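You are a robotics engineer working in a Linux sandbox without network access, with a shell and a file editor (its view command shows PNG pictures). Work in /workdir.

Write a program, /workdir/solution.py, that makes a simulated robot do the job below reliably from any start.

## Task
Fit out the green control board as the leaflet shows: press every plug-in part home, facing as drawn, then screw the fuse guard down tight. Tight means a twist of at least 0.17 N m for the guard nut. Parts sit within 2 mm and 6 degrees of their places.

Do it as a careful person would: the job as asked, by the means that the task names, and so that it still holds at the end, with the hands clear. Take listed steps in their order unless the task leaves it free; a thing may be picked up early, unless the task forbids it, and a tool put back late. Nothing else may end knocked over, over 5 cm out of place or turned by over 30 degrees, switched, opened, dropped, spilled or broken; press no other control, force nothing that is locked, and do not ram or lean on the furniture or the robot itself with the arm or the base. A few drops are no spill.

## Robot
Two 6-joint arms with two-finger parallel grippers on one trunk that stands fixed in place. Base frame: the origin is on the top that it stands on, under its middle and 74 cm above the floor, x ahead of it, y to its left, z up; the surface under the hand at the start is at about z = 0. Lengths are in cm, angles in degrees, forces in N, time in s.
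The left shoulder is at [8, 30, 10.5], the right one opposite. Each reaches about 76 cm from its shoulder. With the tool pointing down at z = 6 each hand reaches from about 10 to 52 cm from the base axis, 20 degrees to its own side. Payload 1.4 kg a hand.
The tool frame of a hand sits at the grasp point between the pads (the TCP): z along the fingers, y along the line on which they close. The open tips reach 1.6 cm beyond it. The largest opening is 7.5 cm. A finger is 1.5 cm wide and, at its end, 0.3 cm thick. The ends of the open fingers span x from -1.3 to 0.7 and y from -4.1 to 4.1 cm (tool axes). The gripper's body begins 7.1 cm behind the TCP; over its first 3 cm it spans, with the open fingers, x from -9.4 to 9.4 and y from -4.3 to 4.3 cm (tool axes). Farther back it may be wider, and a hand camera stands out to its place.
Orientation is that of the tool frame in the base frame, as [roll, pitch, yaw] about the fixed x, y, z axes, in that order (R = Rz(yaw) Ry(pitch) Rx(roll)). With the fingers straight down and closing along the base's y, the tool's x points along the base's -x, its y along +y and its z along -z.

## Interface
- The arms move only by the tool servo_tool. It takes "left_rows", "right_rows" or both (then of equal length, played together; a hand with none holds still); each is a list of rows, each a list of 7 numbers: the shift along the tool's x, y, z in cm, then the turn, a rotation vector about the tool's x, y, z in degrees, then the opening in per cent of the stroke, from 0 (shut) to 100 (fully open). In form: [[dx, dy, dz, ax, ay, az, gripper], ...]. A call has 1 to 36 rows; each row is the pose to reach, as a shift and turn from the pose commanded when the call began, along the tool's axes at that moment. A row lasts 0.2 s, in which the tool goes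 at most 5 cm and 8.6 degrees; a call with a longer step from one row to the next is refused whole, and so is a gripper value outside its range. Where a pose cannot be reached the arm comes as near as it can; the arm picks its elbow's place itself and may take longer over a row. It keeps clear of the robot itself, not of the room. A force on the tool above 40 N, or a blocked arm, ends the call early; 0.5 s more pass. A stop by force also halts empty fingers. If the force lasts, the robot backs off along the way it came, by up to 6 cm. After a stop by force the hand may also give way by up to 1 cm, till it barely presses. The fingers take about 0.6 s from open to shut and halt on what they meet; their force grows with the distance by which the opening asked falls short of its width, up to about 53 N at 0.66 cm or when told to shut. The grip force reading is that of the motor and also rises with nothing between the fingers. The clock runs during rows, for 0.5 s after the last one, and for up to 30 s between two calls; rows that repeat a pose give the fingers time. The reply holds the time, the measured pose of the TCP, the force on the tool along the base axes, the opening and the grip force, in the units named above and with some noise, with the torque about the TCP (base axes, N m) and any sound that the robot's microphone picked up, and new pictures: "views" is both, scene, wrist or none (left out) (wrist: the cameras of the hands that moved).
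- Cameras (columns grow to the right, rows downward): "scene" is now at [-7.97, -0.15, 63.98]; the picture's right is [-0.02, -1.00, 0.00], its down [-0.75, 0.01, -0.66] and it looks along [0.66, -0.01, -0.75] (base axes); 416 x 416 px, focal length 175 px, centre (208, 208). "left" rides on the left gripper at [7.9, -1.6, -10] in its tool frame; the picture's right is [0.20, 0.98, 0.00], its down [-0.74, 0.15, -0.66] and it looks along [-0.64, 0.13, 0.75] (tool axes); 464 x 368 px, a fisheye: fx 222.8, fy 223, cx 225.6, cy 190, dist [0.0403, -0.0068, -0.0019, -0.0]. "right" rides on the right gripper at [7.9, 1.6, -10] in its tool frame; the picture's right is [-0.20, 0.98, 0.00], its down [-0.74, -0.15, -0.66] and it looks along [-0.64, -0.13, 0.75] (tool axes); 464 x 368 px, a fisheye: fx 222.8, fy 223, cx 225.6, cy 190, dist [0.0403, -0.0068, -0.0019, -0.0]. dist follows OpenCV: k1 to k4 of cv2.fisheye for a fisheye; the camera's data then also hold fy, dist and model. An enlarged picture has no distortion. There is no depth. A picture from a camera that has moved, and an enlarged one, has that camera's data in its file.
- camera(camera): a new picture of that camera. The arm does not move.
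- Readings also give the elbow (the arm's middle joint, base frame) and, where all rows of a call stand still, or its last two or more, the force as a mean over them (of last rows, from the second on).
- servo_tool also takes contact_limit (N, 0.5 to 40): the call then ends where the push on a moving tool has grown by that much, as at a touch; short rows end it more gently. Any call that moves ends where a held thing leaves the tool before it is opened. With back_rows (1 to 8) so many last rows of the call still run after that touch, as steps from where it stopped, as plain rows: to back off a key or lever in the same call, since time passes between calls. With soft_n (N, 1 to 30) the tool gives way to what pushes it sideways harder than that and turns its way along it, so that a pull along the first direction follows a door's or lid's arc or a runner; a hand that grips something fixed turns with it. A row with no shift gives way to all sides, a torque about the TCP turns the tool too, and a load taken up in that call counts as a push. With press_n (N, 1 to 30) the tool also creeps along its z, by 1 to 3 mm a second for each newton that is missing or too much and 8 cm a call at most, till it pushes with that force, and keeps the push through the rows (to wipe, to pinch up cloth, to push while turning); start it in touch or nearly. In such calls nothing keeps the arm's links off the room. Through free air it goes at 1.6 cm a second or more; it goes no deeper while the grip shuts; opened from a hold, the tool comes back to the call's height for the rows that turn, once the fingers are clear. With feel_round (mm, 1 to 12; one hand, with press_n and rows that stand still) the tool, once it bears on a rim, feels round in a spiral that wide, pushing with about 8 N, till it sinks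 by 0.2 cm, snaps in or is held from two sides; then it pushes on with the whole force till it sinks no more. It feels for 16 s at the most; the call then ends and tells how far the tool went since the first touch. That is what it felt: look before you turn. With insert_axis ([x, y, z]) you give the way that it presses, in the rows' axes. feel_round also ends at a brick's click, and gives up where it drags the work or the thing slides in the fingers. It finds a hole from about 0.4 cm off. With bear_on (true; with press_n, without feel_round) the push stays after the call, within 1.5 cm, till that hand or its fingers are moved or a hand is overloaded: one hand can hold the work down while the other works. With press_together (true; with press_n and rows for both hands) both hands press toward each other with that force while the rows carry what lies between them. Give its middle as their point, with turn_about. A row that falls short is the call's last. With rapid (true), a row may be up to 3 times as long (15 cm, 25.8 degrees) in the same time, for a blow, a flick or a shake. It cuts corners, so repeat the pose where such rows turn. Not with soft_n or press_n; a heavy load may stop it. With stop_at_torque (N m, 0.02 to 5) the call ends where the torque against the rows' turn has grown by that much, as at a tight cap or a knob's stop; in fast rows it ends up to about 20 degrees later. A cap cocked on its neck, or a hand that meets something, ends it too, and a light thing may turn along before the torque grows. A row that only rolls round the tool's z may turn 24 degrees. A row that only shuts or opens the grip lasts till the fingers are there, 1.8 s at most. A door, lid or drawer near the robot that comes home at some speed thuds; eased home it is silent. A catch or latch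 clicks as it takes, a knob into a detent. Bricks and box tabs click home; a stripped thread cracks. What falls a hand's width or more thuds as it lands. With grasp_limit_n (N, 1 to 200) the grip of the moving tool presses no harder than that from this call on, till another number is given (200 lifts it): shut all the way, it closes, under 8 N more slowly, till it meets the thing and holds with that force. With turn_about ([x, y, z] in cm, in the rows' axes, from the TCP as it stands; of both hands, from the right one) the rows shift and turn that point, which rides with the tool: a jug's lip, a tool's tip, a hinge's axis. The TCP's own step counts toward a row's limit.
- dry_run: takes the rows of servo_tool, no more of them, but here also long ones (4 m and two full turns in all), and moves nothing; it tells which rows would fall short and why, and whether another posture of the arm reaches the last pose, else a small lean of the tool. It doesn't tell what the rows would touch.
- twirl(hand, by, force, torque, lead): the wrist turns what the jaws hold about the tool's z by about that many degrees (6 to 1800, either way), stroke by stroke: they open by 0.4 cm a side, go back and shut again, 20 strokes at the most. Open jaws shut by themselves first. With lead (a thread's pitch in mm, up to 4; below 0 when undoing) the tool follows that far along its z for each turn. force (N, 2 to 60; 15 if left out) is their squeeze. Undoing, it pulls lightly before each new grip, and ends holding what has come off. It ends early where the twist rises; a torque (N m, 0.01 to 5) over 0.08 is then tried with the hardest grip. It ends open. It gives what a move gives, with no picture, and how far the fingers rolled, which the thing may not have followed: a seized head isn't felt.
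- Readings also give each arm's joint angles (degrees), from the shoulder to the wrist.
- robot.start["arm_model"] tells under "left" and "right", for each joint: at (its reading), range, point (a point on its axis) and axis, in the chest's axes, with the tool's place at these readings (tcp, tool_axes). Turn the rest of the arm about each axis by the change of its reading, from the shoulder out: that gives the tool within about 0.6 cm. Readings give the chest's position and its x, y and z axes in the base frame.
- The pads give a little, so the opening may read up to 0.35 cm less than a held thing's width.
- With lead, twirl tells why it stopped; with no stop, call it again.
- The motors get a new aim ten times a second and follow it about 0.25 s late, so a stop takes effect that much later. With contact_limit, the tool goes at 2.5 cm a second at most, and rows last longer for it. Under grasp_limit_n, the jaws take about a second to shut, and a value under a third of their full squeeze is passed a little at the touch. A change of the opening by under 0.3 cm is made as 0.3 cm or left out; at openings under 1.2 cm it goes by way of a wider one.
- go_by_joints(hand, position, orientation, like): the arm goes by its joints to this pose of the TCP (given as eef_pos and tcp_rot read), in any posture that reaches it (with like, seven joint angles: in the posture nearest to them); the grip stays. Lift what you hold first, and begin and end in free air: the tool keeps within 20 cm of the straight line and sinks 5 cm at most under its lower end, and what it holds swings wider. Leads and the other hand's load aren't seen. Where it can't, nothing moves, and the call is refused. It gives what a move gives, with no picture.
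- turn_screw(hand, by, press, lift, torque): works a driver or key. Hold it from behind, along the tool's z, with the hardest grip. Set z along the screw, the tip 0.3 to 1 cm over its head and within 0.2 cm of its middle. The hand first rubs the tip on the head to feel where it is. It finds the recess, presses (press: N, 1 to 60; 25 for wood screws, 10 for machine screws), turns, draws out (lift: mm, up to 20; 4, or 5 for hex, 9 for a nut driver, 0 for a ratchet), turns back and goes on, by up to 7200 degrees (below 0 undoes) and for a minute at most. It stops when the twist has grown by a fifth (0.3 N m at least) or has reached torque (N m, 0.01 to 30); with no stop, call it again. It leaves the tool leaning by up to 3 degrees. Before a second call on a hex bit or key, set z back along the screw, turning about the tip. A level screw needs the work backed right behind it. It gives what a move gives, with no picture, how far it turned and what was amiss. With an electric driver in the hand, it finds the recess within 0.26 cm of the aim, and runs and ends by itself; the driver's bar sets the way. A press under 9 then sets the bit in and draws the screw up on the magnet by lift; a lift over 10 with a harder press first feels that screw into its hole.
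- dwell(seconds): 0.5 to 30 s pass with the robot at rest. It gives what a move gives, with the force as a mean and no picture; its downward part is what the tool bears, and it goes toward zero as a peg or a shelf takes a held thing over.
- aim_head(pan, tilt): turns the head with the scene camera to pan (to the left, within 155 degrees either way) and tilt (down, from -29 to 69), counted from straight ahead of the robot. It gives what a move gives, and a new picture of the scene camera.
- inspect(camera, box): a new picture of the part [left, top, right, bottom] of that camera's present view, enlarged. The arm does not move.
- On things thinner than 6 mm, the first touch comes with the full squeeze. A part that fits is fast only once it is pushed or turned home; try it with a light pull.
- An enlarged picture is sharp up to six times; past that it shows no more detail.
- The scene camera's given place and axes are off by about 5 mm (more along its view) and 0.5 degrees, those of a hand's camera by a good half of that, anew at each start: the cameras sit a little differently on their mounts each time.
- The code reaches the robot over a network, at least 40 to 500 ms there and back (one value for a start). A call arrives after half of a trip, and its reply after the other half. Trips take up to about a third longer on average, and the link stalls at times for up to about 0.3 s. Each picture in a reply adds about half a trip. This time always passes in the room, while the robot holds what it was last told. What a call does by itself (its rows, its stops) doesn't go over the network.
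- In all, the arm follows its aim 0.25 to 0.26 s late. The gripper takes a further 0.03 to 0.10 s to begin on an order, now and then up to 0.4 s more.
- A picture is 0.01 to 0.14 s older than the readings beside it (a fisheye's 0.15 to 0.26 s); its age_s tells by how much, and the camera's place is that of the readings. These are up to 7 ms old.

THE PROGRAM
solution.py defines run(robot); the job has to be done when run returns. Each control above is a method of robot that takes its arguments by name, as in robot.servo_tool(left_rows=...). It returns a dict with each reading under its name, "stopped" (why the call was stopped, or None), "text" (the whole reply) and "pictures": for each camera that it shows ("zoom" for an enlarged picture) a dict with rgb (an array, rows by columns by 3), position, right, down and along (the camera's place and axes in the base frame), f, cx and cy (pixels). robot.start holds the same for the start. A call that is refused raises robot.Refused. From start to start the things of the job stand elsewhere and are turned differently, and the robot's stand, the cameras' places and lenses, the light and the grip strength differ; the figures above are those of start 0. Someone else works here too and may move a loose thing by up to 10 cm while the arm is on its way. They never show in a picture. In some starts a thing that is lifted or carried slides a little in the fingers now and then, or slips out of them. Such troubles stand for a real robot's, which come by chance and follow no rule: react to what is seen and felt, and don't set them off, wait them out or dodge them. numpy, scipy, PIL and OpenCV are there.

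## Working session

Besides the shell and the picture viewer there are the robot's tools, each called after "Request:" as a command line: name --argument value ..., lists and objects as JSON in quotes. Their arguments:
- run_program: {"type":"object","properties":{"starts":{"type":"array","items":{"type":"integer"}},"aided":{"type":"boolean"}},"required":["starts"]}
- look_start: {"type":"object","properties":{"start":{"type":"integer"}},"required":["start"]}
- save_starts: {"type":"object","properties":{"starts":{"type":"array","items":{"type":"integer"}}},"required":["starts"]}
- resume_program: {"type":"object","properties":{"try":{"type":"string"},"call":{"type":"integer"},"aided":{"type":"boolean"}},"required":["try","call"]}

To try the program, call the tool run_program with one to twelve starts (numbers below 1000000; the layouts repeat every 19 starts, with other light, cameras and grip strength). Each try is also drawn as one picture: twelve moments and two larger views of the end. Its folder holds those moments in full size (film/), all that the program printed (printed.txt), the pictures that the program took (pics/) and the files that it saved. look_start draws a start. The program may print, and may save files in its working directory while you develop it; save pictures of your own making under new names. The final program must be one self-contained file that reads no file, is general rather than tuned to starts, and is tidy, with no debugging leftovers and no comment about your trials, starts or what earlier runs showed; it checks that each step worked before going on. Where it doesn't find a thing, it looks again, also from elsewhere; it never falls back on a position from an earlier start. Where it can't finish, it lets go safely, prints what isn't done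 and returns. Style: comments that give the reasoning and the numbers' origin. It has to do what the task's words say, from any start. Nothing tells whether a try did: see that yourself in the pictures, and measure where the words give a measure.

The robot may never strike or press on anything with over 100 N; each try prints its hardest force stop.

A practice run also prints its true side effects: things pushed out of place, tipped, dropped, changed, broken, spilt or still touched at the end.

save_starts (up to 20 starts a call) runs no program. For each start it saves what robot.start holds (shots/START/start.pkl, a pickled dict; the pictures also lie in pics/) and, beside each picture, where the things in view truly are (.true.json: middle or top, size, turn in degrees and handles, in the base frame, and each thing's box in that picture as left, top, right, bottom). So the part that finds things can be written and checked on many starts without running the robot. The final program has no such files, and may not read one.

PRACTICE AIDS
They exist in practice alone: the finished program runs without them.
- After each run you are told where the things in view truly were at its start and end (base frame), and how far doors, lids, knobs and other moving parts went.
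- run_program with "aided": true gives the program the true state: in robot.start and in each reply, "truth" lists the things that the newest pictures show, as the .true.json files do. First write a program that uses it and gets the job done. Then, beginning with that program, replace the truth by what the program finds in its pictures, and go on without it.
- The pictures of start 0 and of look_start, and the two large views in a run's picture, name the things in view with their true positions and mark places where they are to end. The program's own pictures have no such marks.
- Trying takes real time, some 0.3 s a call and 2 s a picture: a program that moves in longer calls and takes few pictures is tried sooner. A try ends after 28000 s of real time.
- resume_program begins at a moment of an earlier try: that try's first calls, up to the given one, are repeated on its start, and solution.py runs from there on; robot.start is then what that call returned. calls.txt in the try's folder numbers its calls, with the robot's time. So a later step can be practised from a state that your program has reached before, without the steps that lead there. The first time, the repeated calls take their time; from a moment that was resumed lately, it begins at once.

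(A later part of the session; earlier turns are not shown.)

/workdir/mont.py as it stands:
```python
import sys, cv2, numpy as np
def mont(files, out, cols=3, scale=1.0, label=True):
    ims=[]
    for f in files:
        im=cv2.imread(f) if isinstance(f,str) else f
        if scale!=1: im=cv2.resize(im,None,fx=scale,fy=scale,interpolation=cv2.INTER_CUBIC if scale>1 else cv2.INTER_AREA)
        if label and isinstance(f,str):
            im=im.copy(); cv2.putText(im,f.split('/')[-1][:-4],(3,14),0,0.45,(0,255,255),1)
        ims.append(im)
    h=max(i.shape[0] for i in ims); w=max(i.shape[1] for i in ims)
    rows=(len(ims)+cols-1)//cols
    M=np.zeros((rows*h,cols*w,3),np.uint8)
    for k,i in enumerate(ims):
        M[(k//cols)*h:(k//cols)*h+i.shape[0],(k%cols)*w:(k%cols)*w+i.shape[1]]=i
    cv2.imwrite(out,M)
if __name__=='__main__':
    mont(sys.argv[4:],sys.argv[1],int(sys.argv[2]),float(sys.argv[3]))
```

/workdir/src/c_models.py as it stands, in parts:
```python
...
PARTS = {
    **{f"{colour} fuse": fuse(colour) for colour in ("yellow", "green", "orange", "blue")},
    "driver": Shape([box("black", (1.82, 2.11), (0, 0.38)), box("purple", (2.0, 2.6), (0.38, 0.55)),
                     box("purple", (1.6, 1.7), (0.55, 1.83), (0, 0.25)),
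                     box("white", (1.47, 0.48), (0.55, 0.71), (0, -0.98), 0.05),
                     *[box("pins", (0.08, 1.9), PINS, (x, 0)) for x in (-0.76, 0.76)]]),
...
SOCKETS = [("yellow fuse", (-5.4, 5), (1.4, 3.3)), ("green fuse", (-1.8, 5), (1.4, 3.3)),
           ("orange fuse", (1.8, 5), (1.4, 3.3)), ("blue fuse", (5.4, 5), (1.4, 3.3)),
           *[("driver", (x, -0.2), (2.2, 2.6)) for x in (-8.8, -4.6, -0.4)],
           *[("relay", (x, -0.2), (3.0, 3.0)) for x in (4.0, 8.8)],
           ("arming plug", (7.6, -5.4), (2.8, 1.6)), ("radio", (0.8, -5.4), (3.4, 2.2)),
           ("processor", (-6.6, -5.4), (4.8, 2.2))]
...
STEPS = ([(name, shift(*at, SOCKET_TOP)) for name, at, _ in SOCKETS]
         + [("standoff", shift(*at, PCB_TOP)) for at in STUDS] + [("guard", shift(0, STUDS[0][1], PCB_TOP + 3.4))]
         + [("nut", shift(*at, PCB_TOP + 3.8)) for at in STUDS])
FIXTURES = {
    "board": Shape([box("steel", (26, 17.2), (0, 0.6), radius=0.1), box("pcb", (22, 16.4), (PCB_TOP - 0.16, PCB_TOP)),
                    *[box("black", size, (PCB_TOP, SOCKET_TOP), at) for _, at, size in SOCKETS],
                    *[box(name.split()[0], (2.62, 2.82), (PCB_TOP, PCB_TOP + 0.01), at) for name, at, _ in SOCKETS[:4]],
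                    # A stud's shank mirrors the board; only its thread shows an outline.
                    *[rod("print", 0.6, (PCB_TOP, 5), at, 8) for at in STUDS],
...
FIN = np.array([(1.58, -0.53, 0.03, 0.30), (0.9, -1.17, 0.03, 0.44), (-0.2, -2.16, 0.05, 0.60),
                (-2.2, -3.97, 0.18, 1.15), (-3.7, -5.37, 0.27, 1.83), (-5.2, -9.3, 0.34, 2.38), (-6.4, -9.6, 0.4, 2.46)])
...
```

Request:
run_program --starts '[12,13,14,15,16,17,18]'

```text
start 12: the program ran to its end; ended at 11 s after 15 calls; force stops 0; side effects: none; picture: runs/012_start12/film.png
truly, at the start (base frame, cm): white standoff middle [43.3, -28.5, 1.7], turned -44.0 degrees; white standoff middle [41.7, -22.4, 1.7], turned -100.0 degrees; fuse guard middle [34.7, -52.7, 2.3], turned -91.0 degrees; yellow fuse middle [27.5, -10.5, 1.1], turned -85.0 degrees; green fuse middle [10.0, -12.1, 0.5], turned -71.0 degrees; orange fuse middle [22.6, -31.2, 1.4], turned 180.0 degrees; blue fuse middle [11.9, 3.3, 0.5], turned 147.0 degrees; driver module middle [35.6, 2.3, 2.5], turned 90.0 degrees; driver module middle [27.4, 3.2, 2.1], turned -16.0 degrees; driver module middle [44.9, -21.4, 1.4], turned -159.0 degrees; cube relay middle [20.4, -6.9, 1.7], turned -105.0 degrees; cube relay middle [28.8, 17.6, 1.7], turned 37.0 degrees; processor module middle [23.3, 13.8, 1.0], turned 2.0 degrees; radio module middle [20.6, -12.8, 1.2], turned -119.0 degrees; arming plug middle [48.5, 9.9, 0.7], turned -23.0 degrees; guard nut middle [20.3, -36.1, 0.8], turned -141.0 degrees
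truly, at the end (base frame, cm): fuse guard middle [34.7, -52.7, 2.3], turned -91.0 degrees; yellow fuse middle [27.5, -10.5, 1.1], turned -85.0 degrees; green fuse middle [10.0, -12.1, 0.5], turned -71.0 degrees; orange fuse middle [22.6, -31.2, 1.4], turned 180.0 degrees; blue fuse middle [11.9, 3.3, 0.5], turned 147.0 degrees; driver module middle [35.6, 2.3, 2.5], turned 90.0 degrees; driver module middle [27.4, 3.2, 2.1], turned -16.0 degrees; cube relay middle [20.4, -6.9, 1.7], turned -105.0 degrees; cube relay middle [28.8, 17.6, 1.7], turned 37.0 degrees; processor module middle [23.3, 13.8, 1.0], turned 2.0 degrees; radio module middle [20.6, -12.8, 1.2], turned -119.0 degrees; arming plug middle [48.5, 9.9, 0.7], turned -23.0 degrees; guard nut middle [20.3, -36.1, 0.8], turned -141.0 degrees; guard board middle [31.1, -52.7, 1.2], turned -91.0 degrees; control board leaflet middle [63.4, -19.8, 13.3], turned -88.0 degrees
7.5 None [ -0. -50.  99.  42.  -0.  -0.] [  1. -50.  99.  41.  -1.   0.]

start 13: the program ran to its end; ended at 9 s after 15 calls; force stops 0; side effects: none; picture: runs/012_start13/film.png
truly, at the start (base frame, cm): white standoff middle [25.3, -29.0, 1.7], turned 170.0 degrees; fuse guard middle [37.0, -31.4, 2.3], turned -98.0 degrees; yellow fuse middle [57.0, 29.3, 0.5], turned 27.0 degrees; green fuse middle [33.5, 8.2, 1.3], turned 90.0 degrees; orange fuse middle [19.8, 11.7, 0.5], turned -57.0 degrees; blue fuse middle [36.2, 25.8, 1.6], turned 161.0 degrees; driver module middle [17.9, 23.7, 1.4], turned 106.0 degrees; driver module middle [20.4, 24.6, 1.4], turned -171.0 degrees; driver module middle [33.1, 37.3, 1.4], turned 154.0 degrees; cube relay middle [24.8, 10.6, 1.6], turned -89.0 degrees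; cube relay middle [49.6, 32.6, 1.7], turned -86.0 degrees; processor module middle [46.8, 10.2, 1.1], turned -100.0 degrees; radio module middle [20.1, 2.1, 1.1], turned 22.0 degrees; arming plug middle [22.3, 17.2, 0.7], turned 114.0 degrees; guard nut middle [42.6, -14.2, 0.8], turned -17.0 degrees; guard nut middle [46.9, -20.1, 0.8], turned 135.0 degrees
truly, at the end (base frame, cm): fuse guard middle [37.0, -31.4, 2.3], turned -98.0 degrees; yellow fuse middle [57.0, 29.3, 0.5], turned 27.0 degrees; green fuse middle [33.5, 8.2, 1.3], turned 90.0 degrees; orange fuse middle [19.8, 11.7, 0.5], turned -57.0 degrees; blue fuse middle [36.2, 25.8, 1.6], turned 161.0 degrees; driver module middle [20.4, 24.6, 1.4], turned -171.0 degrees; driver module middle [33.1, 37.3, 1.4], turned 154.0 degrees; cube relay middle [24.8, 10.6, 1.6], turned -89.0 degrees; cube relay middle [49.6, 32.6, 1.7], turned -86.0 degrees; processor module middle [46.8, 10.2, 1.1], turned -100.0 degrees; radio module middle [20.1, 2.1, 1.1], turned 22.0 degrees; arming plug middle [22.3, 17.2, 0.7], turned 114.0 degrees; guard board middle [33.4, -30.9, 1.2], turned -98.0 degrees; module board middle [35.5, 22.7, 1.1], turned -90.0 degrees
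7.1 None [ -1. -49.  99.  41.   0.  -1.] [  1. -50.  99.  42.  -1.   1.]

start 14: the program ran to its end; ended at 11 s after 15 calls; force stops 0; side effects: none; picture: runs/012_start14/film.png
truly, at the start (base frame, cm): white standoff middle [41.8, -27.9, 1.7], turned 18.0 degrees; fuse guard middle [41.3, -41.3, 2.3], turned -85.0 degrees; yellow fuse middle [35.2, -2.5, 1.9], turned 90.0 degrees; green fuse middle [10.9, -10.4, 0.5], turned 178.0 degrees; orange fuse middle [32.5, 26.1, 1.0], turned 84.0 degrees; blue fuse middle [49.5, -9.0, 0.5], turned 104.0 degrees; driver module middle [43.0, -17.5, 1.2], turned -140.0 degrees; driver module middle [51.2, 25.7, 1.3], turned 36.0 degrees; driver module middle [45.1, -23.9, 1.4], turned -70.0 degrees; cube relay middle [21.2, 5.9, 1.7], turned -17.0 degrees; cube relay middle [48.7, -14.8, 1.7], turned 72.0 degrees; processor module middle [23.4, 18.8, 1.6], turned 167.0 degrees; radio module middle [44.6, -3.2, 1.1], turned -10.0 degrees; arming plug middle [27.2, 0.7, 1.0], turned 93.0 degrees; guard nut middle [20.2, -21.5, 0.8], turned 179.0 degrees; guard board middle [37.8, -41.6, 1.2], turned -85.0 degrees
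truly, at the end (base frame, cm): fuse guard middle [41.3, -41.3, 2.3], turned -85.0 degrees; yellow fuse middle [35.2, -2.5, 1.9], turned 90.0 degrees; green fuse middle [10.9, -10.4, 0.5], turned 178.0 degrees; orange fuse middle [32.5, 26.1, 1.0], turned 84.0 degrees; blue fuse middle [49.5, -9.0, 0.5], turned 104.0 degrees; driver module middle [43.0, -17.5, 1.2], turned -140.0 degrees; driver module middle [51.2, 25.7, 1.3], turned 36.0 degrees; driver module middle [45.1, -23.9, 1.4], turned -70.0 degrees; cube relay middle [21.2, 5.9, 1.7], turned -17.0 degrees; cube relay middle [48.7, -14.8, 1.7], turned 72.0 degrees; processor module middle [23.4, 18.8, 1.6], turned 167.0 degrees; radio module middle [44.6, -3.2, 1.1], turned -10.0 degrees; arming plug middle [27.2, 0.7, 1.0], turned 93.0 degrees; guard nut middle [20.2, -21.5, 0.8], turned 179.0 degrees; guard nut middle [19.0, -36.5, 0.8], turned 35.0 degrees; module board middle [36.4, 14.7, 1.1], turned -93.0 degrees
7.6 None [  0. -50.  99.  43.  -0.  -1.] [  1. -50.  99.  41.  -0.   0.]

start 15: the program ran to its end; ended at 9 s after 15 calls; force stops 0; side effects: none; picture: runs/012_start15/film.png
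truly, at the start (base frame, cm): white standoff middle [31.3, -28.1, 1.7], turned 16.0 degrees; white standoff middle [48.4, -11.6, 1.7], turned 65.0 degrees; fuse guard middle [32.8, -41.0, 2.3], turned -92.0 degrees; yellow fuse middle [34.3, 25.8, 1.6], turned 134.0 degrees; green fuse middle [46.4, -3.3, 0.5], turned -135.0 degrees; orange fuse middle [33.2, 2.0, 0.5], turned 139.0 degrees; blue fuse middle [56.7, 15.9, 0.5], turned 4.0 degrees; driver module middle [51.3, 10.5, 1.4], turned 23.0 degrees; driver module middle [24.7, 2.2, 1.3], turned -163.0 degrees; driver module middle [16.7, 4.2, 1.4], turned 120.0 degrees; cube relay middle [20.4, -2.3, 1.7], turned -102.0 degrees; cube relay middle [16.3, 27.4, 1.7], turned 54.0 degrees; processor module middle [22.8, 16.7, 2.3], turned 169.0 degrees; radio module middle [41.8, -12.5, 2.0], turned 169.0 degrees; arming plug middle [34.9, -21.3, 2.1], turned 179.0 degrees; guard nut middle [47.0, -16.4, 0.8], turned -7.0 degrees
truly, at the end (base frame, cm): white standoff middle [48.4, -11.6, 1.7], turned 65.0 degrees; fuse guard middle [32.8, -41.0, 2.3], turned -92.0 degrees; yellow fuse middle [34.3, 25.8, 1.6], turned 134.0 degrees; green fuse middle [46.4, -3.3, 0.5], turned -135.0 degrees; orange fuse middle [33.2, 2.0, 0.5], turned 139.0 degrees; blue fuse middle [56.7, 15.9, 0.5], turned 4.0 degrees; driver module middle [51.3, 10.5, 1.4], turned 23.0 degrees; driver module middle [24.7, 2.2, 1.3], turned -163.0 degrees; driver module middle [16.7, 4.2, 1.4], turned 120.0 degrees; cube relay middle [20.4, -2.3, 1.7], turned -102.0 degrees; cube relay middle [16.3, 27.4, 1.7], turned 54.0 degrees; processor module middle [22.8, 16.7, 2.3], turned 169.0 degrees; radio module middle [41.8, -12.5,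 2.0], turned 169.0 degrees; arming plug middle [34.9, -21.3, 2.1], turned 179.0 degrees; guard board middle [29.2, -40.9, 1.2], turned -92.0 degrees; module board middle [29.6, 16.6, 1.1], turned -86.0 degrees
7.1 None [ -1. -50.  99.  42.   1.  -1.] [ -1. -50.  99.  42.   1.   0.]

start 16: the program ran to its end; ended at 12 s after 15 calls; force stops 0; side effects: none; picture: runs/012_start16/film.png
truly, at the start (base frame, cm): white standoff middle [25.4, -62.1, 1.7], turned -111.0 degrees; white standoff middle [45.8, -33.4, 1.7], turned -151.0 degrees; fuse guard middle [36.6, -50.4, 2.3], turned -90.0 degrees; yellow fuse middle [45.5, -24.0, 0.5], turned -156.0 degrees; green fuse middle [33.1, -0.4, 1.7], turned 89.0 degrees; orange fuse middle [54.4, 15.5, 0.5], turned -145.0 degrees; blue fuse middle [5.5, -7.1, 0.5], turned -29.0 degrees; driver module middle [45.1, -20.9, 1.4], turned 101.0 degrees; driver module middle [30.8, -6.8, 2.1], turned 134.0 degrees; driver module middle [20.2, 13.1, 1.4], turned 37.0 degrees; cube relay middle [21.8, -2.9, 1.7], turned 28.0 degrees; cube relay middle [43.7, -16.4, 1.7], turned -89.0 degrees; processor module middle [53.5, 6.3, 1.1], turned 47.0 degrees; radio module middle [18.4, -19.3, 1.1], turned 123.0 degrees; arming plug middle [21.6, -9.1, 0.7], turned 133.0 degrees; guard nut middle [46.6, -38.0, 0.8], turned 128.0 degrees
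truly, at the end (base frame, cm): white standoff middle [25.4, -62.1, 1.7], turned -111.0 degrees; white standoff middle [45.8, -33.4, 1.7], turned -151.0 degrees; fuse guard middle [36.6, -50.4, 2.3], turned -90.0 degrees; yellow fuse middle [45.5, -24.0, 0.5], turned -156.0 degrees; green fuse middle [33.1, -0.4, 1.7], turned 89.0 degrees; orange fuse middle [54.4, 15.5, 0.5], turned -145.0 degrees; blue fuse middle [5.5, -7.1, 0.5], turned -29.0 degrees; driver module middle [45.1, -20.9, 1.4], turned 101.0 degrees; driver module middle [30.8, -6.8, 2.1], turned 134.0 degrees; driver module middle [20.2, 13.1, 1.4], turned 37.0 degrees; cube relay middle [21.8, -2.9, 1.7], turned 28.0 degrees; cube relay middle [43.7, -16.4, 1.7], turned -89.0 degrees; processor module middle [53.5, 6.3, 1.1], turned 47.0 degrees; radio module middle [18.4, -19.3, 1.1], turned 123.0 degrees; arming plug middle [21.6, -9.1, 0.7], turned 133.0 degrees; guard nut middle [46.6, -38.0, 0.8], turned 128.0 degrees
7.7 None [ -1. -50.  99.  41.   1.  -0.] [  0. -50.  99.  42.   1.   1.]

start 17: the program ran to its end; ended at 12 s after 15 calls; force stops 0; side effects: none; picture: runs/012_start17/film.png
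truly, at the start (base frame, cm): white standoff middle [44.4, -8.8, 1.7], turned 77.0 degrees; fuse guard middle [39.6, -27.4, 2.3], turned -100.0 degrees; yellow fuse middle [46.6, -1.8, 0.5], turned 74.0 degrees; green fuse middle [46.9, 10.8, 0.5], turned -152.0 degrees; orange fuse middle [49.2, -10.0, 0.5], turned 131.0 degrees; blue fuse middle [34.4, 5.3, 2.5], turned -90.0 degrees; driver module middle [25.1, 40.2, 1.2], turned 38.0 degrees; driver module middle [41.6, 22.6, 2.1], turned -112.0 degrees; driver module middle [17.9, 22.2, 1.4], turned 177.0 degrees; cube relay middle [27.3, 15.9, 1.6], turned 12.0 degrees; cube relay middle [30.3, 40.7, 1.4], turned -177.0 degrees; processor module middle [35.2, 43.2, 1.1], turned -9.0 degrees; radio module middle [53.5, 30.2, 1.1], turned 54.0 degrees; guard nut middle [19.9, -1.3, 0.8], turned -47.0 degrees; guard nut middle [27.0, -42.4, 0.8], turned -175.0 degrees; module board middle [35.5, 27.7, 1.1], turned -90.0 degrees
truly, at the end (base frame, cm): white standoff middle [44.4, -8.8, 1.7], turned 77.0 degrees; fuse guard middle [39.6, -27.4, 2.3], turned -100.0 degrees; yellow fuse middle [46.6, -1.8, 0.5], turned 74.0 degrees; green fuse middle [46.9, 10.8, 0.5], turned -152.0 degrees; orange fuse middle [49.2, -10.0, 0.5], turned 131.0 degrees; blue fuse middle [34.4, 5.3, 2.5], turned -90.0 degrees; driver module middle [25.1, 40.2, 1.2], turned 38.0 degrees; driver module middle [41.6, 22.6, 2.1], turned -112.0 degrees; driver module middle [17.9, 22.2, 1.4], turned 177.0 degrees; cube relay middle [27.3, 15.9, 1.6], turned 12.0 degrees; cube relay middle [30.3, 40.7, 1.4], turned -177.0 degrees; processor module middle [35.2, 43.2, 1.1], turned -9.0 degrees; radio module middle [53.5, 30.2,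 1.1], turned 54.0 degrees; arming plug middle [18.3, 34.3, 0.7], turned 144.0 degrees; guard nut middle [19.9, -1.3, 0.8], turned -47.0 degrees; guard nut middle [27.0, -42.4, 0.8], turned -175.0 degrees
7.7 None [ -0. -50.  99.  41.  -0.  -1.] [ -1. -50.  99.  41.   1.   1.]

start 18: the program ran to its end; ended at 13 s after 15 calls; force stops 0; side effects: none; picture: runs/012_start18/film.png
truly, at the start (base frame, cm): white standoff middle [21.9, -23.3, 1.7], turned 81.0 degrees; white standoff middle [43.4, -26.4, 1.7], turned -23.0 degrees; fuse guard middle [35.8, -33.9, 2.3], turned -93.0 degrees; yellow fuse middle [38.7, 9.5, 1.1], turned -92.0 degrees; green fuse middle [46.4, 13.2, 1.6], turned -24.0 degrees; orange fuse middle [59.6, 28.4, 0.5], turned -77.0 degrees; blue fuse middle [40.1, -3.6, 1.9], turned 17.0 degrees; driver module middle [20.7, 9.9, 1.4], turned -10.0 degrees; driver module middle [34.3, 11.3, 1.0], turned -81.0 degrees; driver module middle [28.8, 2.5, 2.4], turned 74.0 degrees; cube relay middle [48.0, 2.4, 1.7], turned -57.0 degrees; cube relay middle [24.1, 9.1, 2.3], turned -90.0 degrees; processor module middle [46.4, 36.2, 1.1], turned 104.0 degrees; radio module middle [41.7, 38.4, 1.1], turned 85.0 degrees; arming plug middle [21.3, -1.5, 1.3], turned -43.0 degrees; guard nut middle [29.4, -19.5, 0.8], turned -48.0 degrees
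truly, at the end (base frame, cm): white standoff middle [21.9, -23.3, 1.7], turned 81.0 degrees; fuse guard middle [35.8, -33.9, 2.3], turned -93.0 degrees; yellow fuse middle [38.7, 9.5, 1.1], turned -92.0 degrees; green fuse middle [46.4, 13.2, 1.6], turned -24.0 degrees; orange fuse middle [59.6, 28.4, 0.5], turned -77.0 degrees; blue fuse middle [40.1, -3.6, 1.9], turned 17.0 degrees; driver module middle [20.7, 9.9, 1.4], turned -10.0 degrees; driver module middle [34.3, 11.3, 1.0], turned -81.0 degrees; driver module middle [28.8, 2.5, 2.4], turned 74.0 degrees; cube relay middle [48.0, 2.4, 1.7], turned -57.0 degrees; cube relay middle [24.1, 9.1, 2.3], turned -90.0 degrees; processor module middle [46.4, 36.2, 1.1], turned 104.0 degrees; radio module middle [41.7, 38.4, 1.1], turned 85.0 degrees; arming plug middle [21.3, -1.5, 1.3], turned -43.0 degrees; guard nut middle [29.4, -19.5, 0.8], turned -48.0 degrees; guard nut middle [19.3, -10.0, 0.8], turned -102.0 degrees
7.9 None [  0. -50.  99.  41.  -1.  -1.] [  0. -50.  98.  42.   0.   0.]
```

```bash
cd /workdir
cat > dev/sv.py <<'E'
from eng import *
def rundir(k): return f'/workdir/runs/{"011" if k<12 else "012"}_start{k}'
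def stitched(k):
    P=[pickle.load(open(f,'rb')) for f in sorted(glob.glob(rundir(k)+'/p*.pkl'))]
    return P
if __name__=='__main__':
    P=stitched(3); print([(round(p['f'],2),round(p['cx'],2),round(p['cy'],2)) for p in P],P[0]['position'],P[0]['along'])
    ims=[]
    for k in(3,10,16):
        P=stitched(k); ims.append(np.vstack([np.hstack([p['rgb'] for p in P[i:i+5]]) for i in(0,5)])[:,:,::-1].copy())
    mont(ims,'/workdir/tmp/a.png',1,.8)
E
cd dev; python sv.py
```

```text
[(959.1, 1042.5, 401.0), (959.1, 626.5, 401.0), (959.1, 210.5, 401.0), (959.1, -205.5, 401.0), (959.1, -621.5, 401.0), (959.1, 1042.5, -15.0), (959.1, 626.5, -15.0), (959.1, 210.5, -15.0), (959.1, -205.5, -15.0), (959.1, -621.5, -15.0)] [-8.92  0.01 62.79] [ 0.53   0.001 -0.848]
```

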